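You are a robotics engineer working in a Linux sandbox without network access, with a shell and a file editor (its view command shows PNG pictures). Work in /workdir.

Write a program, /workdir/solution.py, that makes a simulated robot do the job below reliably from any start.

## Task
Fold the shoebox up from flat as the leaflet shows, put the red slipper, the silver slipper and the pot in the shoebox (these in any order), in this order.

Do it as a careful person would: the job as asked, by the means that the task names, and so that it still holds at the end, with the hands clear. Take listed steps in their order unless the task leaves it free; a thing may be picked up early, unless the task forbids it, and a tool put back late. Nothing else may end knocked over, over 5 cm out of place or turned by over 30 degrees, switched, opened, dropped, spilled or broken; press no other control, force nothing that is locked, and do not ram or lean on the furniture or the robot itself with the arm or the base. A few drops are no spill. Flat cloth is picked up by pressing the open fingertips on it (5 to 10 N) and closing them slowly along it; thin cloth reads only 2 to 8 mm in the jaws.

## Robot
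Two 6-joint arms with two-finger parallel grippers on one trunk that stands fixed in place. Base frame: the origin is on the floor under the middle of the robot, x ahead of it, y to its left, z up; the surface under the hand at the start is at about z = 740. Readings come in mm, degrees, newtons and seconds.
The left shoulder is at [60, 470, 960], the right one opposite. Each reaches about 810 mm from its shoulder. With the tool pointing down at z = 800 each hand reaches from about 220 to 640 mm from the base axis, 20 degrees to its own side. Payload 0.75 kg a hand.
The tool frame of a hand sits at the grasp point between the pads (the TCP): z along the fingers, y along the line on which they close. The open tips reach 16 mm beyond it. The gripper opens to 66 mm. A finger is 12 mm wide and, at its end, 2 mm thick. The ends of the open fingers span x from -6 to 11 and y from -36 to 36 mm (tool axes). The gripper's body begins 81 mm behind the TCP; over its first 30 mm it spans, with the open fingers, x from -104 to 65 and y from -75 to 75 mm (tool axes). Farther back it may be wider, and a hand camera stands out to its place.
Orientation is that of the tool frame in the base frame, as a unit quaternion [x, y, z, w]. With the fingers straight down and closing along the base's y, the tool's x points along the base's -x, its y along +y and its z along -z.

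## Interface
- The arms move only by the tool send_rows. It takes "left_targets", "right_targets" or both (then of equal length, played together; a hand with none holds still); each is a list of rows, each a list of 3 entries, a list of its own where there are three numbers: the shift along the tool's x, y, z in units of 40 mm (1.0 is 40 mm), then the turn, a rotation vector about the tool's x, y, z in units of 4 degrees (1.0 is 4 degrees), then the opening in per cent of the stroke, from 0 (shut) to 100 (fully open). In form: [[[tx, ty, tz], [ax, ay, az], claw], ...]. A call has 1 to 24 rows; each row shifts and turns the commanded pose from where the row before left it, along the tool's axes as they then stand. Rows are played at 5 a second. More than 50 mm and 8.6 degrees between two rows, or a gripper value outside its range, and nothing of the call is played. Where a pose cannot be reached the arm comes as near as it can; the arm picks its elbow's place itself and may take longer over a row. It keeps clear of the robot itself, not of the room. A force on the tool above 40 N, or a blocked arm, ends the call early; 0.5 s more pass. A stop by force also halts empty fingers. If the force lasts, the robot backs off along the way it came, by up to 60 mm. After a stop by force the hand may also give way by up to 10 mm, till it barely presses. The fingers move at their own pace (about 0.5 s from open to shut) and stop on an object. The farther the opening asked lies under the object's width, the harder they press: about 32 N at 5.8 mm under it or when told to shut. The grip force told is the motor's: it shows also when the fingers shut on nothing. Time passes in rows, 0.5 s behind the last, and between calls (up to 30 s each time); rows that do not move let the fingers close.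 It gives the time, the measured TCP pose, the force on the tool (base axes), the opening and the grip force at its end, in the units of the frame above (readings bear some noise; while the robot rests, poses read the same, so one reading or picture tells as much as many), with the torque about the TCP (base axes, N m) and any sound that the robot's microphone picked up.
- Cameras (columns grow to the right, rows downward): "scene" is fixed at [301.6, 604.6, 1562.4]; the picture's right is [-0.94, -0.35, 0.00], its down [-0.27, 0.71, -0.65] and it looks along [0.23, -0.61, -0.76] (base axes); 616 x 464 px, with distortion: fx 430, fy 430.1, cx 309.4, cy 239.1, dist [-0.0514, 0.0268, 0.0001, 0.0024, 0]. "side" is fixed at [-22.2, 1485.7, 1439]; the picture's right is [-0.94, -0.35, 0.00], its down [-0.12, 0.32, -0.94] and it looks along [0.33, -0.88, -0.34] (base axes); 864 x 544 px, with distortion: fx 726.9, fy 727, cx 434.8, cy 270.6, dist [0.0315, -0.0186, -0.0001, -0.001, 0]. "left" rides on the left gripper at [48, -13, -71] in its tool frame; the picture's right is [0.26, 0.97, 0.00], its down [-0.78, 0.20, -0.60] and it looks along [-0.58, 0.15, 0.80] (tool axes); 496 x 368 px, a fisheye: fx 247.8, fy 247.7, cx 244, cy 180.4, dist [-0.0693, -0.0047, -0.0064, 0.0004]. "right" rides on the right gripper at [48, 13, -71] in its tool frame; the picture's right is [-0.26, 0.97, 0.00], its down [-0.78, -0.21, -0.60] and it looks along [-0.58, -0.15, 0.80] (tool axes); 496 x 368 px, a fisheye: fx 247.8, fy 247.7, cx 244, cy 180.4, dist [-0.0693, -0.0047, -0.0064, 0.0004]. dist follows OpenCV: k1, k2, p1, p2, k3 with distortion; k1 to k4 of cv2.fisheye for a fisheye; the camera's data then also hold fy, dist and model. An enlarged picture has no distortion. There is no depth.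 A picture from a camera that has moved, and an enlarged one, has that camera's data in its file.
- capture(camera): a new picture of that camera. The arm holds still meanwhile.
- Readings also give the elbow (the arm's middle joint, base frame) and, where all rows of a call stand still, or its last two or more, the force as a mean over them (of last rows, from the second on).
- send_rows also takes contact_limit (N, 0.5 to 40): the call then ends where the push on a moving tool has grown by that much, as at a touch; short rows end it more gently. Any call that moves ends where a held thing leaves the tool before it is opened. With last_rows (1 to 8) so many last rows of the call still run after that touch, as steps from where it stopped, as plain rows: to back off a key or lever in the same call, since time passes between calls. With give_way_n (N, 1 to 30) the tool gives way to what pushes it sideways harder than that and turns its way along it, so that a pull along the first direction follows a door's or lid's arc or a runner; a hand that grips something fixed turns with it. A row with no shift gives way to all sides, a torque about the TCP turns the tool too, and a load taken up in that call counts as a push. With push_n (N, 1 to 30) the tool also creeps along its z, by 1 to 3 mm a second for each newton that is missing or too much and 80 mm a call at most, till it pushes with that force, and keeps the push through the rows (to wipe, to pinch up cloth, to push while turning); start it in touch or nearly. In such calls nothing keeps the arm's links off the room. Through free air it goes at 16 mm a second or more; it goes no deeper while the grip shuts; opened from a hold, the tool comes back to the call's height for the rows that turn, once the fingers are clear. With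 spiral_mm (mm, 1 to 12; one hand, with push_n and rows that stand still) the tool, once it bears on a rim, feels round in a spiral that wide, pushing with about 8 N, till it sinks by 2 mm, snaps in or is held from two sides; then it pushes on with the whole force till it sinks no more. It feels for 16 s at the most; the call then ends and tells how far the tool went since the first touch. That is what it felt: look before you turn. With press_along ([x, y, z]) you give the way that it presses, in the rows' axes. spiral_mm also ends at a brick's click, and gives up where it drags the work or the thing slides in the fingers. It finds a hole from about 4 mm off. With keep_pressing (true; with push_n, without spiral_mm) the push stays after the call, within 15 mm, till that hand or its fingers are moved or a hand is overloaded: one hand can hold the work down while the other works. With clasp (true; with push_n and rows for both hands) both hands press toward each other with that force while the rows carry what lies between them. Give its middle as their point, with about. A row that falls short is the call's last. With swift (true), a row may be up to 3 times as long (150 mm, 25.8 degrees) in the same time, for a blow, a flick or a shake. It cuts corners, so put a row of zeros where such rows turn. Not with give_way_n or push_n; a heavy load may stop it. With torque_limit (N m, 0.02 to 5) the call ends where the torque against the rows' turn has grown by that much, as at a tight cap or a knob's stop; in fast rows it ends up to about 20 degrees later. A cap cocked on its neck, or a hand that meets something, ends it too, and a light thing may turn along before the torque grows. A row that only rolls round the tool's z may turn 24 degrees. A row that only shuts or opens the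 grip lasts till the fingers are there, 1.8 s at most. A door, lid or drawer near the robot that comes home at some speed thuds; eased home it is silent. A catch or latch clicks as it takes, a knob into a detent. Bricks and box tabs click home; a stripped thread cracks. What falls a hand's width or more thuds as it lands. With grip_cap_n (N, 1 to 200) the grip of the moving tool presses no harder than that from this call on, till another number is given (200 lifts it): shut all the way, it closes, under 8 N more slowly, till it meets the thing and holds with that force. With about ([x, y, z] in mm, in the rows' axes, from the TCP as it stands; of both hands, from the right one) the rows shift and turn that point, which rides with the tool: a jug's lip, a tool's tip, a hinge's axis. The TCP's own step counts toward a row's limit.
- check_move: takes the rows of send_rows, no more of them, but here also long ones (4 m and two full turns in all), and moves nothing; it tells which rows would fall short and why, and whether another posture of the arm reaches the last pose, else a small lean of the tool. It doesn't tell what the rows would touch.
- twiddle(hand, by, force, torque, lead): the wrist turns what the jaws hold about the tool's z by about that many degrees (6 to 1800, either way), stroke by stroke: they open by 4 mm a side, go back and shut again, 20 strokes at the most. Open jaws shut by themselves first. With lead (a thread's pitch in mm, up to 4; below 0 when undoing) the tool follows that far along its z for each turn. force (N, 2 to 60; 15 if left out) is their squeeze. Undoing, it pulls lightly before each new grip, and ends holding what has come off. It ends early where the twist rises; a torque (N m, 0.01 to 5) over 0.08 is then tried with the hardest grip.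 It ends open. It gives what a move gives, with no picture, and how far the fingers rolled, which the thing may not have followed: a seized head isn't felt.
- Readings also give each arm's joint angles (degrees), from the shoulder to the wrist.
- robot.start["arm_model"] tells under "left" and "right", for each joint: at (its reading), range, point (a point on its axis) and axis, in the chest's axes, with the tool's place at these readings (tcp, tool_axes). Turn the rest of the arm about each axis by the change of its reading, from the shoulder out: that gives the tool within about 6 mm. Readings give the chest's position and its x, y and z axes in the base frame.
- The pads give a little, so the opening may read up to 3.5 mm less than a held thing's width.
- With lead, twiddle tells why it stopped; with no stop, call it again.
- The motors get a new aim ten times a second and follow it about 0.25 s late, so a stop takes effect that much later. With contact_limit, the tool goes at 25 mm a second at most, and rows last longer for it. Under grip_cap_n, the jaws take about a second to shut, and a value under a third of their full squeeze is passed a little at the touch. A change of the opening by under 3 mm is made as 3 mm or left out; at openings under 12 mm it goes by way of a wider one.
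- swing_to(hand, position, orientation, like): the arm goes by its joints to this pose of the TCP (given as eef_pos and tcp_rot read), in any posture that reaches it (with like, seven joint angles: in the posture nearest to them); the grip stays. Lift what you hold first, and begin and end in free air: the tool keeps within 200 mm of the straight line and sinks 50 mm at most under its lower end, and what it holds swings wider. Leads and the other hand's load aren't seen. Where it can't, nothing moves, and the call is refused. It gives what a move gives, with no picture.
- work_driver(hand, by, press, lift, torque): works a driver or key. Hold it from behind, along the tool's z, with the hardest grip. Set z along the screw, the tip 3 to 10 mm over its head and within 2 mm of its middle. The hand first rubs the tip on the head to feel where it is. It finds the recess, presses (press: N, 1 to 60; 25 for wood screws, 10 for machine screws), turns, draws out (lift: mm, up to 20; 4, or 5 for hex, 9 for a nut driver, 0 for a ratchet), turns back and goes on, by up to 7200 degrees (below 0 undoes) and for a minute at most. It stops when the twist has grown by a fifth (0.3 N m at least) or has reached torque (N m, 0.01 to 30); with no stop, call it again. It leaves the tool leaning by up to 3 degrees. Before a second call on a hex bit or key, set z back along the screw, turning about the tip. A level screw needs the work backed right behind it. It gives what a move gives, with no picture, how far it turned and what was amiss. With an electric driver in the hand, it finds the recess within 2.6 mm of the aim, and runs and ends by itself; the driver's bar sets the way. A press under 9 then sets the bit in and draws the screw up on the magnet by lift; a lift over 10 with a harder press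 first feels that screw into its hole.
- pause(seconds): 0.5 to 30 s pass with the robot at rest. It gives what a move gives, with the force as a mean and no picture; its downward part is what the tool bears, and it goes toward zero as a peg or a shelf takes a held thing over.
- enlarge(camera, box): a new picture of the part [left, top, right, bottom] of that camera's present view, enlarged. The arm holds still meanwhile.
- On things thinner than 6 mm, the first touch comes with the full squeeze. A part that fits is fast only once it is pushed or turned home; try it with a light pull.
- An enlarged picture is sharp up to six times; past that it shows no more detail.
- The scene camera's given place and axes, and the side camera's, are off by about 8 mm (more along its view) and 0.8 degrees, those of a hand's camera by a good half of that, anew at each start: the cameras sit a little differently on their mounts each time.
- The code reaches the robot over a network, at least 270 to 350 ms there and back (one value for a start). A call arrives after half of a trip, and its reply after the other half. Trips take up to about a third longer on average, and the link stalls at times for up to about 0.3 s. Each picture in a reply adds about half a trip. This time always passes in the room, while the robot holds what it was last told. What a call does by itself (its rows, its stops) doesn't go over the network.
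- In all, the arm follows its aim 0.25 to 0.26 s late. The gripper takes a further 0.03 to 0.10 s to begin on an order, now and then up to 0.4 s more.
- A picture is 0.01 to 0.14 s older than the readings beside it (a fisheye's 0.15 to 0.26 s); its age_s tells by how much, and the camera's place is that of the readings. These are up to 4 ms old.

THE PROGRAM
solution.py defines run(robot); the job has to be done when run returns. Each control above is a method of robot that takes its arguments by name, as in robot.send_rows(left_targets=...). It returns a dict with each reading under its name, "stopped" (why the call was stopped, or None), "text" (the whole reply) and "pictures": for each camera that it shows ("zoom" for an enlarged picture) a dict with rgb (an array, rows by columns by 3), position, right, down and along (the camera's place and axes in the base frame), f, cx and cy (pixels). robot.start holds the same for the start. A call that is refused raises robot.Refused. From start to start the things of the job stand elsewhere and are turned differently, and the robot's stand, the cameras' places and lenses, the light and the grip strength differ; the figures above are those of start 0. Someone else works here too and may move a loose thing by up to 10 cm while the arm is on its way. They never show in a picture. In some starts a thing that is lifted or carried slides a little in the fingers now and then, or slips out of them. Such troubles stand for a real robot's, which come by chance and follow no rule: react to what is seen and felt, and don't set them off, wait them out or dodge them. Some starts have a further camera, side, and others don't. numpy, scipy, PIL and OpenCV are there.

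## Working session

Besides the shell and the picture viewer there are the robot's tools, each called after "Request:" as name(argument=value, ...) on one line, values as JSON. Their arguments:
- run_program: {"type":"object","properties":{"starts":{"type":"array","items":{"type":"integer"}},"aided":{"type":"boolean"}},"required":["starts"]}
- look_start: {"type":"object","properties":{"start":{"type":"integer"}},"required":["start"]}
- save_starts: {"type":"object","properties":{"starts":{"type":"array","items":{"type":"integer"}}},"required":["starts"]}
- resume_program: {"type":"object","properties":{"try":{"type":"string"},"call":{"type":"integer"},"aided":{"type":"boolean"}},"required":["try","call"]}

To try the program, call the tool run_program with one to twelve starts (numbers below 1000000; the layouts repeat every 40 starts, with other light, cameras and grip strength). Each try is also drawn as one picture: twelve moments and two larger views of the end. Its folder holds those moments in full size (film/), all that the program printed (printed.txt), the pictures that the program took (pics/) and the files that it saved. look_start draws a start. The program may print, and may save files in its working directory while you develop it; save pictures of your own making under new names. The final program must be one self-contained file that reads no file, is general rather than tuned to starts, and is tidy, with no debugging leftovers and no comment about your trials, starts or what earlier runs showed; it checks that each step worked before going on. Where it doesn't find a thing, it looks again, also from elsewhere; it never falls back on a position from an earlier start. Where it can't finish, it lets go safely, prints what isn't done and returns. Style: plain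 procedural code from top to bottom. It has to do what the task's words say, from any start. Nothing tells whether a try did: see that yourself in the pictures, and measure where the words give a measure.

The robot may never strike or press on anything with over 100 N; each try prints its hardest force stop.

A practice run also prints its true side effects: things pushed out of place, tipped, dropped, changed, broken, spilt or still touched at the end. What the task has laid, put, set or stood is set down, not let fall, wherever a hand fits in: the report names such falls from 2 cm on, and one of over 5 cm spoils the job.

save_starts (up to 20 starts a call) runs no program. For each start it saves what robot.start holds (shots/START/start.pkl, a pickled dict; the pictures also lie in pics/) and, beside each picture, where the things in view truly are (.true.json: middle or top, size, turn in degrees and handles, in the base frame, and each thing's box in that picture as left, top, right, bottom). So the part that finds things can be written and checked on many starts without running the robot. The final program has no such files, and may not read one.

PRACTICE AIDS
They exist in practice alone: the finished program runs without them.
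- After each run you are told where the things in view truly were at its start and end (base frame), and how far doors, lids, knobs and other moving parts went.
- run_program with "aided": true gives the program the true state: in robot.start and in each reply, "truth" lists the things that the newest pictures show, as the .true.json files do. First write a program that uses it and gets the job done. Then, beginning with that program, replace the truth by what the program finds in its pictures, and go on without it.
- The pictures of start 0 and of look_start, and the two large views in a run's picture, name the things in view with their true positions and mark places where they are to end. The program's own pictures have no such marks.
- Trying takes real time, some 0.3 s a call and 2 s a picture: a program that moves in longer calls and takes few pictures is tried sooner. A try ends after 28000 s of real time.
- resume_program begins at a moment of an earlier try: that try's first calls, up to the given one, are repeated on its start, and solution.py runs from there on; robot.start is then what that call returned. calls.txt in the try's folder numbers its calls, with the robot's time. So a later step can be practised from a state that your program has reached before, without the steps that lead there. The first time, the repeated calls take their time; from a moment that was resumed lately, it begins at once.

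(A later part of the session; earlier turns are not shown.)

Request:
run_program(starts=[2020,2021,2022,2023,2024,2025,2026,2027,2028,2029])

```text
start 2020: the program ran to its end; ended at 735 s after 360 calls; force stops 0; side effects: none; picture: runs/075_start2020/film.png
truly, at the start (base frame, mm): shoebox middle [381.0, 34.0, 741.0], turned -67.0 degrees; red slipper middle [351.0, 299.0, 758.0], turned -101.0 degrees; shoebox inside top [385.0, 35.0, 742.0], turned -67.0 degrees; silver slipper middle [364.0, -364.0, 758.0], turned -45.0 degrees; pot middle [467.0, -342.0, 759.0], turned -89.0 degrees; shoebox left outer wall middle [328.0, 157.0, 741.0], turned to 0.0 degrees (shut 90.0, open 0.0); shoebox left wall top middle [316.0, 185.0, 741.0], turned to 0.0 degrees (shut 90.0, open 0.0); shoebox left front ear middle [232.0, 119.0, 741.0], turned to 0.0 degrees (shut 90.0, open 0.0); shoebox front wall middle [285.0, -8.0, 741.0], turned to 0.0 degrees (shut 90.0, open 0.0); shoebox left inner wall middle [304.0, 213.0, 741.0], turned to 0.0 degrees (shut 90.0, open 0.0); shoebox left back ear middle [421.0, 201.0, 741.0], turned to 0.0 degrees (shut 90.0, open 0.0); shoebox back wall middle [477.0, 75.0, 741.0], turned to -0.0 degrees (shut 90.0, open 0.0); shoebox right front ear middle [341.0, -134.0, 741.0], turned to 0.0 degrees (shut 90.0, open 0.0); shoebox right outer wall middle [435.0, -90.0, 741.0], turned to 0.0 degrees (shut 90.0, open 0.0); shoebox right inner wall middle [459.0, -146.0, 741.0], turned to 0.0 degrees (shut 90.0, open 0.0); shoebox right wall top middle [447.0, -118.0, 741.0], turned to 0.0 degrees (shut 90.0, open 0.0)
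truly, at the end (base frame, mm): shoebox middle [351.0, 5.0, 741.0], turned -89.0 degrees; red slipper middle [348.0, 57.0, 760.0], turned -88.0 degrees; shoebox inside top [355.0, 5.0, 742.0], turned -89.0 degrees; silver slipper middle [344.0, -10.0, 760.0], turned -89.0 degrees; pot middle [352.0, -66.0, 761.0], turned -98.0 degrees; shoebox left wall top middle [350.0, 109.0, 798.0], turned to 88.3 degrees (shut 90.0, open 0.0); shoebox right wall top middle [353.0, -99.0, 798.0], turned to 88.4 degrees (shut 90.0, open 0.0); shoebox left outer wall middle [350.0, 111.0, 770.0], turned to 89.5 degrees (shut 90.0, open 0.0); shoebox left inner wall middle [350.0, 106.0, 770.0], turned to 91.0 degrees (shut 90.0, open 0.0); shoebox right outer wall middle [353.0, -101.0, 770.0], turned to 89.5 degrees (shut 90.0, open 0.0); shoebox right front ear middle [311.0, -99.0, 768.0], turned to 89.6 degrees (shut 90.0, open 0.0); shoebox left back ear middle [392.0, 109.0, 768.0], turned to 89.6 degrees (shut 90.0, open 0.0); shoebox right inner wall middle [353.0, -96.0, 770.0], turned to 90.8 degrees (shut 90.0, open 0.0); shoebox right back ear middle [395.0, -98.0, 768.0], turned to 89.6 degrees (shut 90.0, open 0.0); shoebox front wall middle [275.0, 4.0, 770.0], turned to 89.6 degrees (shut 90.0, open 0.0); shoebox back wall middle [428.0, 6.0, 770.0], turned to 89.5 degrees (shut 90.0, open 0.0)
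truly, parts that move: shoebox left outer wall turns from 90 (shut) to 0 (open) degrees: 0 at the start, -0.1 to 90.4 on the way, 89.5 at the end; shoebox left wall top turns from 90 (shut) to 0 (open) degrees: 0 at the start, 0 to 104.1 on the way, 88.3 at the end; shoebox left front ear turns from 90 (shut) to 0 (open) degrees: 0 at the start, -73 to 159.7 on the way, 89.6 at the end; shoebox front wall turns from 90 (shut) to 0 (open) degrees: 0 at the start, 0 to 162.3 on the way, 89.6 at the end; shoebox left inner wall turns from 90 (shut) to 0 (open) degrees: 0 at the start, 0 to 104.2 on the way, 91 at the end; shoebox left back ear turns from 90 (shut) to 0 (open) degrees: 0 at the start, -71.9 to 160.2 on the way, 89.6 at the end; shoebox back wall turns from 90 (shut) to 0 (open) degrees: -0 at the start, -0 to 162.1 on the way, 89.5 at the end; shoebox right front ear turns from 90 (shut) to 0 (open) degrees: 0 at the start, -73 to 160.1 on the way, 89.6 at the end

start 2021: the program ran to its end; ended at 738 s after 357 calls; force stops 0; side effects: none; picture: runs/075_start2021/film.png
truly, at the start (base frame, mm): shoebox middle [415.0, -16.0, 741.0], turned -86.0 degrees; red slipper middle [399.0, 316.0, 758.0], turned -68.0 degrees; shoebox inside top [419.0, -16.0, 742.0], turned -86.0 degrees; silver slipper middle [360.0, -316.0, 758.0], turned -60.0 degrees; pot middle [577.0, -293.0, 759.0], turned -84.0 degrees; shoebox left wall top middle [403.0, 149.0, 741.0], turned to 0.0 degrees (shut 90.0, open 0.0); shoebox left inner wall middle [401.0, 179.0, 741.0], turned to 0.0 degrees (shut 90.0, open 0.0); shoebox left outer wall middle [405.0, 118.0, 741.0], turned to 0.0 degrees (shut 90.0, open 0.0); shoebox left front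 ear middle [302.0, 114.0, 741.0], turned to 0.0 degrees (shut 90.0, open 0.0); shoebox right wall top middle [426.0, -181.0, 741.0], turned to 0.0 degrees (shut 90.0, open 0.0); shoebox right front ear middle [321.0, -160.0, 741.0], turned to 0.0 degrees (shut 90.0, open 0.0); shoebox right inner wall middle [428.0, -211.0, 741.0], turned to 0.0 degrees (shut 90.0, open 0.0); shoebox right outer wall middle [424.0, -150.0, 741.0], turned to 0.0 degrees (shut 90.0, open 0.0); shoebox left back ear middle [508.0, 128.0, 741.0], turned to 0.0 degrees (shut 90.0, open 0.0); shoebox right back ear middle [527.0, -146.0, 741.0], turned to 0.0 degrees (shut 90.0, open 0.0); shoebox front wall middle [310.0, -23.0, 741.0], turned to 0.0 degrees (shut 90.0, open 0.0)
truly, at the end (base frame, mm): shoebox middle [373.0, 5.0, 741.0], turned -83.0 degrees; red slipper middle [365.0, 54.0, 760.0], turned -81.0 degrees; shoebox inside top [377.0, 5.0, 742.0], turned -83.0 degrees; silver slipper middle [375.0, -10.0, 760.0], turned 100.0 degrees; pot middle [382.0, -64.0, 761.0], turned -86.0 degrees; shoebox left wall top middle [360.0, 107.0, 798.0], turned to 88.7 degrees (shut 90.0, open 0.0); shoebox right wall top middle [387.0, -98.0, 798.0], turned to 89.4 degrees (shut 90.0, open 0.0); shoebox left outer wall middle [360.0, 110.0, 770.0], turned to 89.5 degrees (shut 90.0, open 0.0); shoebox right front ear middle [345.0, -104.0, 768.0], turned to 89.6 degrees (shut 90.0, open 0.0); shoebox left inner wall middle [361.0, 105.0, 770.0], turned to 90.6 degrees (shut 90.0, open 0.0); shoebox left back ear middle [402.0, 113.0, 768.0], turned to 89.6 degrees (shut 90.0, open 0.0); shoebox left front ear middle [319.0, 102.0, 768.0], turned to 89.6 degrees (shut 90.0, open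 0.0); shoebox right outer wall middle [387.0, -101.0, 770.0], turned to 89.5 degrees (shut 90.0, open 0.0); shoebox right inner wall middle [386.0, -96.0, 770.0], turned to 89.8 degrees (shut 90.0, open 0.0); shoebox right back ear middle [428.0, -93.0, 768.0], turned to 89.6 degrees (shut 90.0, open 0.0); shoebox front wall middle [298.0, -5.0, 770.0], turned to 89.9 degrees (shut 90.0, open 0.0)
truly, parts that move: shoebox left wall top turns from 90 (shut) to 0 (open) degrees: 0 at the start, 0 to 103.7 on the way, 88.7 at the end; shoebox left inner wall turns from 90 (shut) to 0 (open) degrees: 0 at the start, -0.1 to 105.8 on the way, 90.6 at the end; shoebox left outer wall turns from 90 (shut) to 0 (open) degrees: 0 at the start, -0.1 to 90.4 on the way, 89.5 at the end; shoebox left front ear turns from 90 (shut) to 0 (open) degrees: 0 at the start, -72.2 to 160.7 on the way, 89.6 at the end; shoebox right wall top turns from 90 (shut) to 0 (open) degrees: 0 at the start, 0 to 103.2 on the way, 89.4 at the end; shoebox right front ear turns from 90 (shut) to 0 (open) degrees: 0 at the start, -72.2 to 159.9 on the way, 89.6 at the end; shoebox right inner wall turns from 90 (shut) to 0 (open) degrees: 0 at the start, 0 to 102.1 on the way, 89.8 at the end; shoebox right outer wall turns from 90 (shut) to 0 (open) degrees: 0 at the start, -0.1 to 90.4 on the way, 89.5 at the end

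start 2022: the program ran to its end; ended at 772 s after 371 calls; force stops 0; side effects: none; picture: runs/075_start2022/film.png
truly, at the start (base frame, mm): shoebox middle [414.0, 5.0, 741.0], turned -72.0 degrees; red slipper middle [386.0, 346.0, 758.0], turned 78.0 degrees; shoebox inside top [417.0, 6.0, 742.0], turned -72.0 degrees; silver slipper middle [304.0, -254.0, 758.0], turned -97.0 degrees; pot middle [517.0, -290.0, 759.0], turned -86.0 degrees; shoebox left outer wall middle [372.0, 133.0, 741.0], turned to 0.0 degrees (shut 90.0, open 0.0); shoebox left wall top middle [362.0, 162.0, 741.0], turned to 0.0 degrees (shut 90.0, open 0.0); shoebox left front ear middle [273.0, 104.0, 741.0], turned to 0.0 degrees (shut 90.0, open 0.0); shoebox left inner wall middle [353.0, 191.0, 741.0], turned to 0.0 degrees (shut 90.0, open 0.0); shoebox left back ear middle [469.0, 168.0, 741.0], turned to 0.0 degrees (shut 90.0, open 0.0); shoebox front wall middle [314.0, -28.0, 741.0], turned to 0.0 degrees (shut 90.0, open 0.0); shoebox right front ear middle [358.0, -158.0, 741.0], turned to 0.0 degrees (shut 90.0, open 0.0); shoebox right inner wall middle [474.0, -181.0, 741.0], turned to 0.0 degrees (shut 90.0, open 0.0); shoebox right wall top middle [465.0, -152.0, 741.0], turned to 0.0 degrees (shut 90.0, open 0.0); shoebox back wall middle [513.0, 37.0, 741.0], turned to 0.0 degrees (shut 90.0, open 0.0); shoebox right outer wall middle [455.0, -123.0, 741.0], turned to 0.0 degrees (shut 90.0, open 0.0)
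truly, at the end (base frame, mm): shoebox middle [367.0, 0.0, 741.0], turned -83.0 degrees; red slipper middle [359.0, 45.0, 760.0], turned 97.0 degrees; shoebox inside top [371.0, 0.0, 742.0], turned -83.0 degrees; silver slipper middle [369.0, -15.0, 760.0], turned -82.0 degrees; pot middle [374.0, -73.0, 761.0], turned -90.0 degrees; shoebox right wall top middle [379.0, -104.0, 798.0], turned to 88.0 degrees (shut 90.0, open 0.0); shoebox left wall top middle [355.0, 103.0, 798.0], turned to 88.0 degrees (shut 90.0, open 0.0); shoebox right front ear middle [337.0, -108.0, 768.0], turned to 89.6 degrees (shut 90.0, open 0.0); shoebox right outer wall middle [379.0, -106.0, 770.0], turned to 89.5 degrees (shut 90.0, open 0.0); shoebox left outer wall middle [355.0, 105.0, 770.0], turned to 89.5 degrees (shut 90.0, open 0.0); shoebox right inner wall middle [378.0, -101.0, 770.0], turned to 91.3 degrees (shut 90.0, open 0.0); shoebox left inner wall middle [355.0, 100.0, 770.0], turned to 91.2 degrees (shut 90.0, open 0.0); shoebox left back ear middle [396.0, 107.0, 768.0], turned to 89.6 degrees (shut 90.0, open 0.0); shoebox left front ear middle [313.0, 98.0, 768.0], turned to 89.6 degrees (shut 90.0, open 0.0); shoebox right back ear middle [420.0, -99.0, 768.0], turned to 89.6 degrees (shut 90.0, open 0.0); shoebox front wall middle [291.0, -9.0, 770.0], turned to 89.4 degrees (shut 90.0, open 0.0)
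truly, parts that move: shoebox left outer wall turns from 90 (shut) to 0 (open) degrees: 0 at the start, -0.1 to 90.4 on the way, 89.5 at the end; shoebox left wall top turns from 90 (shut) to 0 (open) degrees: 0 at the start, 0 to 104.1 on the way, 88 at the end; shoebox left front ear turns from 90 (shut) to 0 (open) degrees: 0 at the start, -72.7 to 159.4 on the way, 89.6 at the end; shoebox left inner wall turns from 90 (shut) to 0 (open) degrees: 0 at the start, -0.1 to 106.7 on the way, 91.2 at the end; shoebox left back ear turns from 90 (shut) to 0 (open) degrees: 0 at the start, -72.9 to 159 on the way, 89.6 at the end; shoebox front wall turns from 90 (shut) to 0 (open) degrees: 0 at the start, 0 to 162.2 on the way, 89.4 at the end; shoebox right front ear turns from 90 (shut) to 0 (open) degrees: 0 at the start, -72.7 to 160.2 on the way, 89.6 at the end; shoebox right inner wall turns from 90 (shut) to 0 (open) degrees: 0 at the start, 0 to 100.4 on the way, 91.3 at the end

start 2023: the program ran to its end; ended at 851 s after 401 calls; force stops 0; side effects: none; picture: runs/075_start2023/film.png
truly, at the start (base frame, mm): shoebox middle [395.0, 52.0, 741.0], turned -105.0 degrees; red slipper middle [323.0, 389.0, 758.0], turned -164.0 degrees; shoebox inside top [398.0, 51.0, 742.0], turned -105.0 degrees; silver slipper middle [329.0, -257.0, 758.0], turned -104.0 degrees; pot middle [440.0, -243.0, 759.0], turned -106.0 degrees; shoebox left inner wall middle [446.0, 241.0, 741.0], turned to 0.0 degrees (shut 90.0, open 0.0); shoebox left wall top middle [438.0, 212.0, 741.0], turned to 0.0 degrees (shut 90.0, open 0.0); shoebox left outer wall middle [430.0, 182.0, 741.0], turned to 0.0 degrees (shut 90.0, open 0.0); shoebox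 left back ear middle [530.0, 158.0, 741.0], turned to 0.0 degrees (shut 90.0, open 0.0); shoebox left front ear middle [332.0, 212.0, 741.0], turned to 0.0 degrees (shut 90.0, open 0.0); shoebox right inner wall middle [343.0, -136.0, 741.0], turned to 0.0 degrees (shut 90.0, open 0.0); shoebox right wall top middle [351.0, -107.0, 741.0], turned to 0.0 degrees (shut 90.0, open 0.0); shoebox leaflet middle [660.0, 49.0, 873.0], turned -96.0 degrees; shoebox right outer wall middle [359.0, -77.0, 741.0], turned to 0.0 degrees (shut 90.0, open 0.0); shoebox back wall middle [495.0, 25.0, 741.0], turned to 0.0 degrees (shut 90.0, open 0.0); shoebox front wall middle [294.0, 80.0, 741.0], turned to 0.0 degrees (shut 90.0, open 0.0)
truly, at the end (base frame, mm): shoebox middle [357.0, -11.0, 741.0], turned -84.0 degrees; red slipper middle [345.0, 39.0, 760.0], turned -84.0 degrees; shoebox inside top [361.0, -10.0, 742.0], turned -84.0 degrees; silver slipper middle [359.0, -24.0, 760.0], turned -84.0 degrees; pot middle [363.0, -80.0, 761.0], turned -110.0 degrees; shoebox right wall top middle [368.0, -114.0, 798.0], turned to 87.9 degrees (shut 90.0, open 0.0); shoebox left wall top middle [346.0, 93.0, 798.0], turned to 88.1 degrees (shut 90.0, open 0.0); shoebox right front ear middle [326.0, -118.0, 768.0], turned to 89.6 degrees (shut 90.0, open 0.0); shoebox right outer wall middle [368.0, -116.0, 770.0], turned to 89.5 degrees (shut 90.0, open 0.0); shoebox right inner wall middle [368.0, -111.0, 770.0], turned to 91.4 degrees (shut 90.0, open 0.0); shoebox left outer wall middle [346.0, 95.0, 770.0], turned to 89.5 degrees (shut 90.0, open 0.0); shoebox right back ear middle [410.0, -109.0, 768.0], turned to 89.6 degrees (shut 90.0, open 0.0); shoebox left back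 ear middle [388.0, 97.0, 768.0], turned to 89.6 degrees (shut 90.0, open 0.0); shoebox left inner wall middle [347.0, 90.0, 770.0], turned to 91.2 degrees (shut 90.0, open 0.0); shoebox left front ear middle [305.0, 88.0, 768.0], turned to 89.6 degrees (shut 90.0, open 0.0); shoebox front wall middle [281.0, -19.0, 770.0], turned to 89.4 degrees (shut 90.0, open 0.0)
truly, parts that move: shoebox left inner wall turns from 90 (shut) to 0 (open) degrees: 0 at the start, -0.1 to 94.6 on the way, 91.2 at the end; shoebox left wall top turns from 90 (shut) to 0 (open) degrees: 0 at the start, 0 to 104 on the way, 88.1 at the end; shoebox left outer wall turns from 90 (shut) to 0 (open) degrees: 0 at the start, -0.1 to 90.4 on the way, 89.5 at the end; shoebox left back ear turns from 90 (shut) to 0 (open) degrees: 0 at the start, -72.7 to 159.6 on the way, 89.6 at the end; shoebox left front ear turns from 90 (shut) to 0 (open) degrees: 0 at the start, -72.5 to 160.1 on the way, 89.6 at the end; shoebox right inner wall turns from 90 (shut) to 0 (open) degrees: 0 at the start, 0 to 106.5 on the way, 91.4 at the end; shoebox right wall top turns from 90 (shut) to 0 (open) degrees: 0 at the start, 0 to 101.2 on the way, 87.9 at the end; shoebox right outer wall turns from 90 (shut) to 0 (open) degrees: 0 at the start, -0.1 to 90.4 on the way, 89.5 at the end

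start 2024: the program ran to its end; ended at 754 s after 353 calls; force stops 0; side effects: none; picture: runs/075_start2024/film.png
truly, at the start (base frame, mm): shoebox middle [475.0, -89.0, 741.0], turned -89.0 degrees; red slipper middle [352.0, 223.0, 758.0], turned 113.0 degrees; shoebox inside top [479.0, -89.0, 742.0], turned -89.0 degrees; silver slipper middle [405.0, -381.0, 758.0], turned 101.0 degrees; pot middle [562.0, -386.0, 759.0], turned -104.0 degrees; shoebox right front ear middle [375.0, -229.0, 741.0], turned to 0.0 degrees (shut 90.0, open 0.0); shoebox right inner wall middle [479.0, -285.0, 741.0], turned to 0.0 degrees (shut 90.0, open 0.0); shoebox right wall top middle [478.0, -255.0, 741.0], turned to 0.0 degrees (shut 90.0, open 0.0); shoebox right outer wall middle [478.0, -224.0, 741.0], turned to 0.0 degrees (shut 90.0, open 0.0); shoebox front wall middle [371.0, -92.0, 741.0], turned to 0.0 degrees (shut 90.0, open 0.0); shoebox right back ear middle [581.0, -225.0, 741.0], turned to 0.0 degrees (shut 90.0, open 0.0); shoebox left front ear middle [369.0, 46.0, 741.0], turned to 0.0 degrees (shut 90.0, open 0.0); shoebox left outer wall middle [472.0, 45.0, 741.0], turned to 0.0 degrees (shut 90.0, open 0.0); shoebox left wall top middle [472.0, 76.0, 741.0], turned to 0.0 degrees (shut 90.0, open 0.0); shoebox back wall middle [580.0, -87.0, 741.0], turned to 0.0 degrees (shut 90.0, open 0.0); shoebox left inner wall middle [471.0, 106.0, 741.0], turned to 0.0 degrees (shut 90.0, open 0.0)
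truly, at the end (base frame, mm): shoebox middle [372.0, 1.0, 741.0], turned -82.0 degrees; red slipper middle [368.0, 49.0, 760.0], turned 98.0 degrees; shoebox inside top [376.0, 2.0, 742.0], turned -82.0 degrees; silver slipper middle [374.0, -14.0, 760.0], turned 98.0 degrees; pot middle [381.0, -69.0, 761.0], turned -107.0 degrees; shoebox left wall top middle [358.0, 104.0, 798.0], turned to 88.7 degrees (shut 90.0, open 0.0); shoebox right wall top middle [386.0, -102.0, 798.0], turned to 88.4 degrees (shut 90.0, open 0.0); shoebox right front ear middle [344.0, -107.0, 768.0], turned to 89.6 degrees (shut 90.0, open 0.0); shoebox left outer wall middle [358.0, 106.0, 770.0], turned to 89.5 degrees (shut 90.0, open 0.0); shoebox left inner wall middle [359.0, 101.0, 770.0], turned to 90.6 degrees (shut 90.0, open 0.0); shoebox left back ear middle [400.0, 109.0, 768.0], turned to 89.6 degrees (shut 90.0, open 0.0); shoebox right outer wall middle [386.0, -104.0, 770.0], turned to 89.5 degrees (shut 90.0, open 0.0); shoebox left front ear middle [317.0, 98.0, 768.0], turned to 89.6 degrees (shut 90.0, open 0.0); shoebox right inner wall middle [386.0, -99.0, 770.0], turned to 90.9 degrees (shut 90.0, open 0.0); shoebox right back ear middle [427.0, -96.0, 768.0], turned to 89.6 degrees (shut 90.0, open 0.0); shoebox front wall middle [297.0, -9.0, 770.0], turned to 89.6 degrees (shut 90.0, open 0.0)
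truly, parts that move: shoebox right front ear turns from 90 (shut) to 0 (open) degrees: 0 at the start, -72.7 to 159.9 on the way, 89.6 at the end; shoebox right inner wall turns from 90 (shut) to 0 (open) degrees: 0 at the start, 0 to 106.3 on the way, 90.9 at the end; shoebox right wall top turns from 90 (shut) to 0 (open) degrees: 0 at the start, 0 to 102.6 on the way, 88.4 at the end; shoebox right outer wall turns from 90 (shut) to 0 (open) degrees: 0 at the start, -0.1 to 90.4 on the way, 89.5 at the end; shoebox front wall turns from 90 (shut) to 0 (open) degrees: 0 at the start, 0 to 162.3 on the way, 89.6 at the end; shoebox right back ear turns from 90 (shut) to 0 (open) degrees: 0 at the start, -74.1 to 158 on the way, 89.6 at the end; shoebox left front ear turns from 90 (shut) to 0 (open) degrees: 0 at the start, -72.7 to 159.7 on the way, 89.6 at the end; shoebox left outer wall turns from 90 (shut) to 0 (open) degrees: 0 at the start, -0.1 to 90.4 on the way, 89.5 at the end

start 2025: the program ran to its end; ended at 763 s after 374 calls; force stops 0; side effects: none; picture: runs/075_start2025/film.png
truly, at the start (base frame, mm): shoebox middle [460.0, -72.0, 741.0], turned -65.0 degrees; red slipper middle [414.0, 280.0, 758.0], turned -48.0 degrees; shoebox inside top [464.0, -70.0, 742.0], turned -65.0 degrees; silver slipper middle [361.0, -356.0, 758.0], turned 22.0 degrees; pot middle [556.0, -338.0, 759.0], turned -109.0 degrees; shoebox left inner wall middle [378.0, 106.0, 741.0], turned to 0.0 degrees (shut 90.0, open 0.0); shoebox left wall top middle [391.0, 78.0, 741.0], turned to 0.0 degrees (shut 90.0, open 0.0); shoebox left outer wall middle [404.0, 50.0, 741.0], turned to 0.0 degrees (shut 90.0, open 0.0); shoebox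 left front ear middle [309.0, 10.0, 741.0], turned to 0.0 degrees (shut 90.0, open 0.0); shoebox left back ear middle [496.0, 96.0, 741.0], turned to 0.0 degrees (shut 90.0, open 0.0); shoebox front wall middle [365.0, -116.0, 741.0], turned to 0.0 degrees (shut 90.0, open 0.0); shoebox back wall middle [555.0, -28.0, 741.0], turned to 0.0 degrees (shut 90.0, open 0.0); shoebox right front ear middle [424.0, -240.0, 741.0], turned to 0.0 degrees (shut 90.0, open 0.0); shoebox right inner wall middle [542.0, -250.0, 741.0], turned to 0.0 degrees (shut 90.0, open 0.0); shoebox right wall top middle [529.0, -222.0, 741.0], turned to 0.0 degrees (shut 90.0, open 0.0); shoebox right outer wall middle [516.0, -194.0, 741.0], turned to 0.0 degrees (shut 90.0, open 0.0)
truly, at the end (base frame, mm): shoebox middle [372.0, 3.0, 741.0], turned -81.0 degrees; red slipper middle [359.0, 53.0, 760.0], turned -80.0 degrees; shoebox inside top [376.0, 4.0, 742.0], turned -81.0 degrees; silver slipper middle [376.0, -11.0, 760.0], turned 102.0 degrees; pot middle [384.0, -67.0, 761.0], turned -109.0 degrees; shoebox left wall top middle [355.0, 105.0, 798.0], turned to 88.1 degrees (shut 90.0, open 0.0); shoebox right wall top middle [389.0, -99.0, 798.0], turned to 89.7 degrees (shut 90.0, open 0.0); shoebox right front ear middle [347.0, -106.0, 768.0], turned to 89.6 degrees (shut 90.0, open 0.0); shoebox left outer wall middle [354.0, 108.0, 770.0], turned to 89.5 degrees (shut 90.0, open 0.0); shoebox left back ear middle [396.0, 112.0, 768.0], turned to 89.6 degrees (shut 90.0, open 0.0); shoebox left inner wall middle [355.0, 103.0, 770.0], turned to 91.1 degrees (shut 90.0, open 0.0); shoebox right outer wall middle [389.0, -102.0, 770.0], turned to 89.5 degrees (shut 90.0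, open 0.0); shoebox left front ear middle [314.0, 99.0, 768.0], turned to 89.6 degrees (shut 90.0, open 0.0); shoebox right inner wall middle [388.0, -96.0, 770.0], turned to 89.5 degrees (shut 90.0, open 0.0); shoebox right back ear middle [430.0, -92.0, 768.0], turned to 89.6 degrees (shut 90.0, open 0.0); shoebox front wall middle [297.0, -9.0, 770.0], turned to 89.9 degrees (shut 90.0, open 0.0)
truly, parts that move: shoebox left inner wall turns from 90 (shut) to 0 (open) degrees: 0 at the start, 0 to 106.5 on the way, 91.1 at the end; shoebox left wall top turns from 90 (shut) to 0 (open) degrees: 0 at the start, 0 to 104 on the way, 88.1 at the end; shoebox left outer wall turns from 90 (shut) to 0 (open) degrees: 0 at the start, -0.1 to 90.4 on the way, 89.5 at the end; shoebox left front ear turns from 90 (shut) to 0 (open) degrees: 0 at the start, -72.7 to 158.8 on the way, 89.6 at the end; shoebox left back ear turns from 90 (shut) to 0 (open) degrees: 0 at the start, -74.4 to 158.4 on the way, 89.6 at the end; shoebox front wall turns from 90 (shut) to 0 (open) degrees: 0 at the start, 0 to 162.3 on the way, 89.9 at the end; shoebox back wall turns from 90 (shut) to 0 (open) degrees: 0 at the start, 0 to 163.2 on the way, 90 at the end; shoebox right front ear turns from 90 (shut) to 0 (open) degrees: 0 at the start, -72.7 to 160.1 on the way, 89.6 at the end

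start 2026: the program ran to its end; ended at 795 s after 397 calls; force stops 0; side effects: none; picture: runs/075_start2026/film.png
truly, at the start (base frame, mm): shoebox middle [331.0, 14.0, 741.0], turned 65.0 degrees; red slipper middle [334.0, 296.0, 758.0], turned -92.0 degrees; shoebox inside top [327.0, 16.0, 742.0], turned 65.0 degrees; silver slipper middle [307.0, -308.0, 758.0], turned -93.0 degrees; pot middle [481.0, -345.0, 759.0], turned -98.0 degrees; shoebox left front ear middle [367.0, -154.0, 741.0], turned to 0.0 degrees (shut 90.0, open 0.0); shoebox left inner wall middle [249.0, -164.0, 741.0], turned to 0.0 degrees (shut 90.0, open 0.0); shoebox back wall middle [236.0, 58.0, 741.0], turned to -0.0 degrees (shut 90.0, open 0.0); shoebox left wall top middle [262.0, -136.0, 741.0], turned to 0.0 degrees (shut 90.0, open 0.0); shoebox left outer wall middle [275.0, -108.0, 741.0], turned to 0.0 degrees (shut 90.0, open 0.0); shoebox right back ear middle [294.0, 182.0, 741.0], turned to 0.0 degrees (shut 90.0, open 0.0); shoebox right outer wall middle [387.0, 136.0, 741.0], turned to 0.0 degrees (shut 90.0, open 0.0); shoebox right wall top middle [399.0, 164.0, 741.0], turned to 0.0 degrees (shut 90.0, open 0.0); shoebox left back ear middle [180.0, -68.0, 741.0], turned to 0.0 degrees (shut 90.0, open 0.0); shoebox front wall middle [426.0, -29.0, 741.0], turned to 0.0 degrees (shut 90.0, open 0.0); shoebox right inner wall middle [412.0, 192.0, 741.0], turned to 0.0 degrees (shut 90.0, open 0.0)
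truly, at the end (base frame, mm): shoebox middle [362.0, 2.0, 741.0], turned 100.0 degrees; red slipper middle [351.0, 52.0, 760.0], turned -80.0 degrees; shoebox inside top [358.0, 2.0, 742.0], turned 100.0 degrees; silver slipper middle [360.0, -13.0, 760.0], turned -79.0 degrees; pot middle [372.0, -69.0, 761.0], turned -99.0 degrees; shoebox right wall top middle [345.0, 105.0, 798.0], turned to 89.2 degrees (shut 90.0, open 0.0); shoebox left wall top middle [380.0, -100.0, 798.0], turned to 88.7 degrees (shut 90.0, open 0.0); shoebox left back ear middle [339.0, -107.0, 768.0], turned to 89.6 degrees (shut 90.0, open 0.0); shoebox right outer wall middle [344.0, 107.0, 770.0], turned to 89.5 degrees (shut 90.0, open 0.0); shoebox right front ear middle [386.0, 112.0, 768.0], turned to 89.6 degrees (shut 90.0, open 0.0); shoebox right inner wall middle [345.0, 102.0, 770.0], turned to 90.1 degrees (shut 90.0, open 0.0); shoebox left outer wall middle [380.0, -102.0, 770.0], turned to 89.5 degrees (shut 90.0, open 0.0); shoebox left inner wall middle [379.0, -97.0, 770.0], turned to 90.6 degrees (shut 90.0, open 0.0); shoebox right back ear middle [303.0, 97.0, 768.0], turned to 89.6 degrees (shut 90.0, open 0.0); shoebox left front ear middle [421.0, -93.0, 768.0], turned to 89.6 degrees (shut 90.0, open 0.0); shoebox back wall middle [287.0, -10.0, 770.0], turned to 89.3 degrees (shut 90.0, open 0.0)
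truly, parts that move: shoebox left front ear turns from 90 (shut) to 0 (open) degrees: 0 at the start, -72.9 to 158.2 on the way, 89.6 at the end; shoebox left inner wall turns from 90 (shut) to 0 (open) degrees: 0 at the start, 0 to 106.3 on the way, 90.6 at the end; shoebox back wall turns from 90 (shut) to 0 (open) degrees: -0 at the start, -0 to 162.1 on the way, 89.3 at the end; shoebox left wall top turns from 90 (shut) to 0 (open) degrees: 0 at the start, 0 to 101.2 on the way, 88.7 at the end; shoebox left outer wall turns from 90 (shut) to 0 (open) degrees: 0 at the start, -0.1 to 90.4 on the way, 89.5 at the end; shoebox right back ear turns from 90 (shut) to 0 (open) degrees: 0 at the start, -72.6 to 159.5 on the way, 89.6 at the end; shoebox right outer wall turns from 90 (shut) to 0 (open) degrees: 0 at the start, -0.1 to 90.4 on the way, 89.5 at the end; shoebox right wall top turns from 90 (shut) to 0 (open) degrees: 0 at the start, 0 to 104 on the way, 89.2 at the end

start 2027: the program ran to its end; ended at 729 s after 357 calls; force stops 0; side effects: none; picture: runs/075_start2027/film.png
truly, at the start (base frame, mm): shoebox middle [421.0, -87.0, 741.0], turned -71.0 degrees; red slipper middle [360.0, 230.0, 758.0], turned 46.0 degrees; shoebox inside top [425.0, -85.0, 742.0], turned -71.0 degrees; silver slipper middle [330.0, -406.0, 758.0], turned -120.0 degrees; pot middle [510.0, -389.0, 759.0], turned -105.0 degrees; shoebox left front ear middle [279.0, 11.0, 741.0], turned to 0.0 degrees (shut 90.0, open 0.0); shoebox left wall top middle [368.0, 70.0, 741.0], turned to 0.0 degrees (shut 90.0, open 0.0); shoebox left outer wall middle [378.0, 41.0, 741.0], turned to 0.0 degrees (shut 90.0, open 0.0); shoebox left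 inner wall middle [358.0, 99.0, 741.0], turned to 0.0 degrees (shut 90.0, open 0.0); shoebox right front ear middle [368.0, -250.0, 741.0], turned to 0.0 degrees (shut 90.0, open 0.0); shoebox right inner wall middle [484.0, -272.0, 741.0], turned to 0.0 degrees (shut 90.0, open 0.0); shoebox right wall top middle [474.0, -243.0, 741.0], turned to 0.0 degrees (shut 90.0, open 0.0); shoebox right outer wall middle [464.0, -214.0, 741.0], turned to 0.0 degrees (shut 90.0, open 0.0); shoebox front wall middle [322.0, -120.0, 741.0], turned to 0.0 degrees (shut 90.0, open 0.0); shoebox left back ear middle [475.0, 77.0, 741.0], turned to 0.0 degrees (shut 90.0, open 0.0); shoebox right back ear middle [563.0, -184.0, 741.0], turned to 0.0 degrees (shut 90.0, open 0.0)
truly, at the end (base frame, mm): shoebox middle [363.0, -9.0, 741.0], turned -83.0 degrees; red slipper middle [353.0, 43.0, 760.0], turned 97.0 degrees; shoebox inside top [366.0, -8.0, 742.0], turned -83.0 degrees; silver slipper middle [363.0, -19.0, 760.0], turned -79.0 degrees; pot middle [370.0, -79.0, 761.0], turned -108.0 degrees; shoebox right wall top middle [375.0, -112.0, 798.0], turned to 89.4 degrees (shut 90.0, open 0.0); shoebox left wall top middle [350.0, 94.0, 798.0], turned to 88.1 degrees (shut 90.0, open 0.0); shoebox right front ear middle [333.0, -117.0, 768.0], turned to 89.6 degrees (shut 90.0, open 0.0); shoebox right outer wall middle [375.0, -114.0, 770.0], turned to 89.5 degrees (shut 90.0, open 0.0); shoebox right inner wall middle [375.0, -109.0, 770.0], turned to 89.9 degrees (shut 90.0, open 0.0); shoebox left outer wall middle [350.0, 96.0, 770.0], turned to 89.5 degrees (shut 90.0, open 0.0); shoebox left back ear middle [391.0, 99.0, 768.0], turned to 89.6 degrees (shut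 90.0, open 0.0); shoebox left inner wall middle [350.0, 91.0, 770.0], turned to 91.2 degrees (shut 90.0, open 0.0); shoebox left front ear middle [308.0, 89.0, 768.0], turned to 89.6 degrees (shut 90.0, open 0.0); shoebox right back ear middle [417.0, -107.0, 768.0], turned to 89.6 degrees (shut 90.0, open 0.0); shoebox front wall middle [287.0, -18.0, 770.0], turned to 89.5 degrees (shut 90.0, open 0.0)
truly, parts that move: shoebox left front ear turns from 90 (shut) to 0 (open) degrees: 0 at the start, -72.9 to 160.4 on the way, 89.6 at the end; shoebox left wall top turns from 90 (shut) to 0 (open) degrees: 0 at the start, 0 to 103.2 on the way, 88.1 at the end; shoebox left outer wall turns from 90 (shut) to 0 (open) degrees: 0 at the start, -0.1 to 90.4 on the way, 89.5 at the end; shoebox left inner wall turns from 90 (shut) to 0 (open) degrees: 0 at the start, -0.1 to 102.2 on the way, 91.2 at the end; shoebox right front ear turns from 90 (shut) to 0 (open) degrees: 0 at the start, -72.9 to 159.7 on the way, 89.6 at the end; shoebox right inner wall turns from 90 (shut) to 0 (open) degrees: 0 at the start, 0 to 103 on the way, 89.9 at the end; shoebox right wall top turns from 90 (shut) to 0 (open) degrees: 0 at the start, 0 to 104.2 on the way, 89.4 at the end; shoebox right outer wall turns from 90 (shut) to 0 (open) degrees: 0 at the start, -0.1 to 90.4 on the way, 89.5 at the end

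start 2028: the program ran to its end; ended at 814 s after 395 calls; force stops 1, the hardest at 61 N; side effects: none; picture: runs/075_start2028/film.png
truly, at the start (base frame, mm): shoebox middle [365.0, -39.0, 741.0], turned -65.0 degrees; red slipper middle [354.0, 281.0, 758.0], turned -135.0 degrees; shoebox inside top [369.0, -37.0, 742.0], turned -65.0 degrees; silver slipper middle [376.0, -351.0, 758.0], turned 0.0 degrees; pot middle [490.0, -339.0, 759.0], turned -90.0 degrees; shoebox right inner wall middle [447.0, -217.0, 741.0], turned to 0.0 degrees (shut 90.0, open 0.0); shoebox left outer wall middle [310.0, 84.0, 741.0], turned to 0.0 degrees (shut 90.0, open 0.0); shoebox left wall top middle [297.0, 112.0, 741.0], turned to 0.0 degrees (shut 90.0, open 0.0); shoebox right wall top middle [434.0, -189.0, 741.0], turned to 0.0 degrees (shut 90.0, open 0.0); shoebox left back ear middle [402.0, 129.0, 741.0], turned to 0.0 degrees (shut 90.0, open 0.0); shoebox left inner wall middle [284.0, 139.0, 741.0], turned to 0.0 degrees (shut 90.0, open 0.0); shoebox back wall middle [461.0, 5.0, 741.0], turned to 0.0 degrees (shut 90.0, open 0.0); shoebox right outer wall middle [421.0, -161.0, 741.0], turned to 0.0 degrees (shut 90.0, open 0.0); shoebox left front ear middle [214.0, 44.0, 741.0], turned to 0.0 degrees (shut 90.0, open 0.0); shoebox right front ear middle [329.0, -207.0, 741.0], turned to 0.0 degrees (shut 90.0, open 0.0); shoebox front wall middle [270.0, -82.0, 741.0], turned to 0.0 degrees (shut 90.0, open 0.0)
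truly, at the end (base frame, mm): shoebox middle [373.0, -2.0, 741.0], turned -82.0 degrees; red slipper middle [362.0, 57.0, 760.0], turned -89.0 degrees; shoebox inside top [377.0, -1.0, 742.0], turned -82.0 degrees; silver slipper middle [375.0, -14.0, 760.0], turned -87.0 degrees; pot middle [382.0, -68.0, 761.0], turned -93.0 degrees; shoebox right wall top middle [387.0, -104.0, 798.0], turned to 88.1 degrees (shut 90.0, open 0.0); shoebox left wall top middle [358.0, 101.0, 798.0], turned to 88.7 degrees (shut 90.0, open 0.0); shoebox right front ear middle [345.0, -110.0, 768.0], turned to 89.6 degrees (shut 90.0, open 0.0); shoebox right outer wall middle [387.0, -107.0, 770.0], turned to 89.5 degrees (shut 90.0, open 0.0); shoebox left outer wall middle [358.0, 103.0, 770.0], turned to 89.5 degrees (shut 90.0, open 0.0); shoebox right inner wall middle [387.0, -102.0, 770.0], turned to 91.2 degrees (shut 90.0, open 0.0); shoebox left back ear middle [400.0, 107.0, 768.0], turned to 89.6 degrees (shut 90.0, open 0.0); shoebox left inner wall middle [359.0, 98.0, 770.0], turned to 90.5 degrees (shut 90.0, open 0.0); shoebox left front ear middle [317.0, 95.0, 768.0], turned to 89.6 degrees (shut 90.0, open 0.0); shoebox right back ear middle [429.0, -98.0, 768.0], turned to 89.6 degrees (shut 90.0, open 0.0); shoebox front wall middle [297.0, -12.0, 770.0], turned to 89.4 degrees (shut 90.0, open 0.0)
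truly, parts that move: shoebox right inner wall turns from 90 (shut) to 0 (open) degrees: 0 at the start, 0 to 101.9 on the way, 91.2 at the end; shoebox left outer wall turns from 90 (shut) to 0 (open) degrees: 0 at the start, -0.1 to 90.4 on the way, 89.5 at the end; shoebox left wall top turns from 90 (shut) to 0 (open) degrees: 0 at the start, 0 to 104.1 on the way, 88.7 at the end; shoebox right wall top turns from 90 (shut) to 0 (open) degrees: 0 at the start, 0 to 104 on the way, 88.1 at the end; shoebox left back ear turns from 90 (shut) to 0 (open) degrees: 0 at the start, -73.6 to 159 on the way, 89.6 at the end; shoebox left inner wall turns from 90 (shut) to 0 (open) degrees: 0 at the start, 0 to 105.6 on the way, 90.5 at the end; shoebox back wall turns from 90 (shut) to 0 (open) degrees: 0 at the start, 0 to 162.7 on the way, 89.4 at the end; shoebox right outer wall turns from 90 (shut) to 0 (open) degrees: 0 at the start, -0.1 to 90.4 on the way, 89.5 at the end

start 2029: the program ran to its end; ended at 901 s after 426 calls; force stops 0; side effects: none; picture: runs/075_start2029/film.png
truly, at the start (base frame, mm): shoebox middle [258.0, -19.0, 741.0], turned -100.0 degrees; red slipper middle [307.0, 342.0, 758.0], turned 55.0 degrees; shoebox inside top [262.0, -20.0, 742.0], turned -100.0 degrees; silver slipper middle [307.0, -304.0, 758.0], turned 175.0 degrees; pot middle [400.0, -285.0, 759.0], turned -106.0 degrees; shoebox right back ear middle [336.0, -172.0, 741.0], turned to 0.0 degrees (shut 90.0, open 0.0); shoebox left outer wall middle [281.0, 114.0, 741.0], turned to 0.0 degrees (shut 90.0, open 0.0); shoebox left wall top middle [287.0, 144.0, 741.0], turned to 0.0 degrees (shut 90.0, open 0.0); shoebox right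 wall top middle [230.0, -182.0, 741.0], turned to 0.0 degrees (shut 90.0, open 0.0); shoebox left inner wall middle [292.0, 174.0, 741.0], turned to 0.0 degrees (shut 90.0, open 0.0); shoebox right outer wall middle [235.0, -151.0, 741.0], turned to 0.0 degrees (shut 90.0, open 0.0); shoebox right inner wall middle [224.0, -212.0, 741.0], turned to 0.0 degrees (shut 90.0, open 0.0); shoebox left back ear middle [383.0, 99.0, 741.0], turned to 0.0 degrees (shut 90.0, open 0.0); shoebox left front ear middle [180.0, 135.0, 741.0], turned to 0.0 degrees (shut 90.0, open 0.0); shoebox back wall middle [361.0, -37.0, 741.0], turned to 0.0 degrees (shut 90.0, open 0.0); shoebox front wall middle [155.0, -1.0, 741.0], turned to 0.0 degrees (shut 90.0, open 0.0)
truly, at the end (base frame, mm): shoebox middle [343.0, 16.0, 741.0], turned -83.0 degrees; red slipper middle [337.0, 64.0, 760.0], turned 100.0 degrees; shoebox inside top [347.0, 16.0, 742.0], turned -83.0 degrees; silver slipper middle [344.0, 2.0, 760.0], turned 97.0 degrees; pot middle [349.0, -57.0, 761.0], turned -110.0 degrees; shoebox left wall top middle [329.0, 118.0, 798.0], turned to 87.9 degrees (shut 90.0, open 0.0); shoebox left outer wall middle [329.0, 121.0, 770.0], turned to 89.5 degrees (shut 90.0, open 0.0); shoebox left back ear middle [371.0, 124.0, 768.0], turned to 89.6 degrees (shut 90.0, open 0.0); shoebox left inner wall middle [330.0, 116.0, 770.0], turned to 91.4 degrees (shut 90.0, open 0.0); shoebox left front ear middle [288.0, 113.0, 768.0], turned to 89.6 degrees (shut 90.0, open 0.0); shoebox right wall top middle [356.0, -87.0, 798.0], turned to 88.7 degrees (shut 90.0, open 0.0); shoebox right front ear middle [314.0, -93.0, 768.0], turned to 89.6 degrees (shut 90.0, open 0.0);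 shoebox right outer wall middle [356.0, -90.0, 770.0], turned to 89.5 degrees (shut 90.0, open 0.0); shoebox right inner wall middle [356.0, -84.0, 770.0], turned to 90.6 degrees (shut 90.0, open 0.0); shoebox right back ear middle [397.0, -82.0, 768.0], turned to 89.6 degrees (shut 90.0, open 0.0); shoebox back wall middle [418.0, 25.0, 770.0], turned to 90.0 degrees (shut 90.0, open 0.0)
truly, parts that move: shoebox right back ear turns from 90 (shut) to 0 (open) degrees: 0 at the start, -73 to 158.9 on the way, 89.6 at the end; shoebox left outer wall turns from 90 (shut) to 0 (open) degrees: 0 at the start, -0.1 to 90.5 on the way, 89.5 at the end; shoebox left wall top turns from 90 (shut) to 0 (open) degrees: 0 at the start, 0 to 103.7 on the way, 87.9 at the end; shoebox right wall top turns from 90 (shut) to 0 (open) degrees: 0 at the start, 0 to 103.8 on the way, 88.7 at the end; shoebox left inner wall turns from 90 (shut) to 0 (open) degrees: 0 at the start, 0 to 106.2 on the way, 91.4 at the end; shoebox right outer wall turns from 90 (shut) to 0 (open) degrees: 0 at the start, -0.1 to 90.4 on the way, 89.5 at the end; shoebox right inner wall turns from 90 (shut) to 0 (open) degrees: 0 at the start, 0 to 101 on the way, 90.6 at the end; shoebox left back ear turns from 90 (shut) to 0 (open) degrees: 0 at the start, -73 to 158.4 on the way, 89.6 at the end
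```

```bash
cd /workdir && for s in 2020 2021 2022 2023 2024 2025 2026 2027 2028 2029; do echo "$s printed: $(cat runs/075_start$s/printed.txt | head -3) clicks: $(grep -o click runs/075_start$s/calls.txt | wc -l)"; done; head -5 runs/075_start2028/calls.txt | cut -c1-250; grep -n -i "stop\|force" runs/075_start2028/calls.txt | cut -c1-250 | head -20
```

```text
2020 printed:  clicks: 0
2021 printed:  clicks: 0
2022 printed:  clicks: 0
2023 printed:  clicks: 0
2024 printed:  clicks: 0
2025 printed:  clicks: 0
2026 printed:  clicks: 0
2027 printed:  clicks: 0
2028 printed:  clicks: 0
2029 printed:  clicks: 0
1 2.3 s swing_to
2 4.0 s swing_to
3 4.4 s capture
4 6.7 s swing_to
5 7.0 s capture
```

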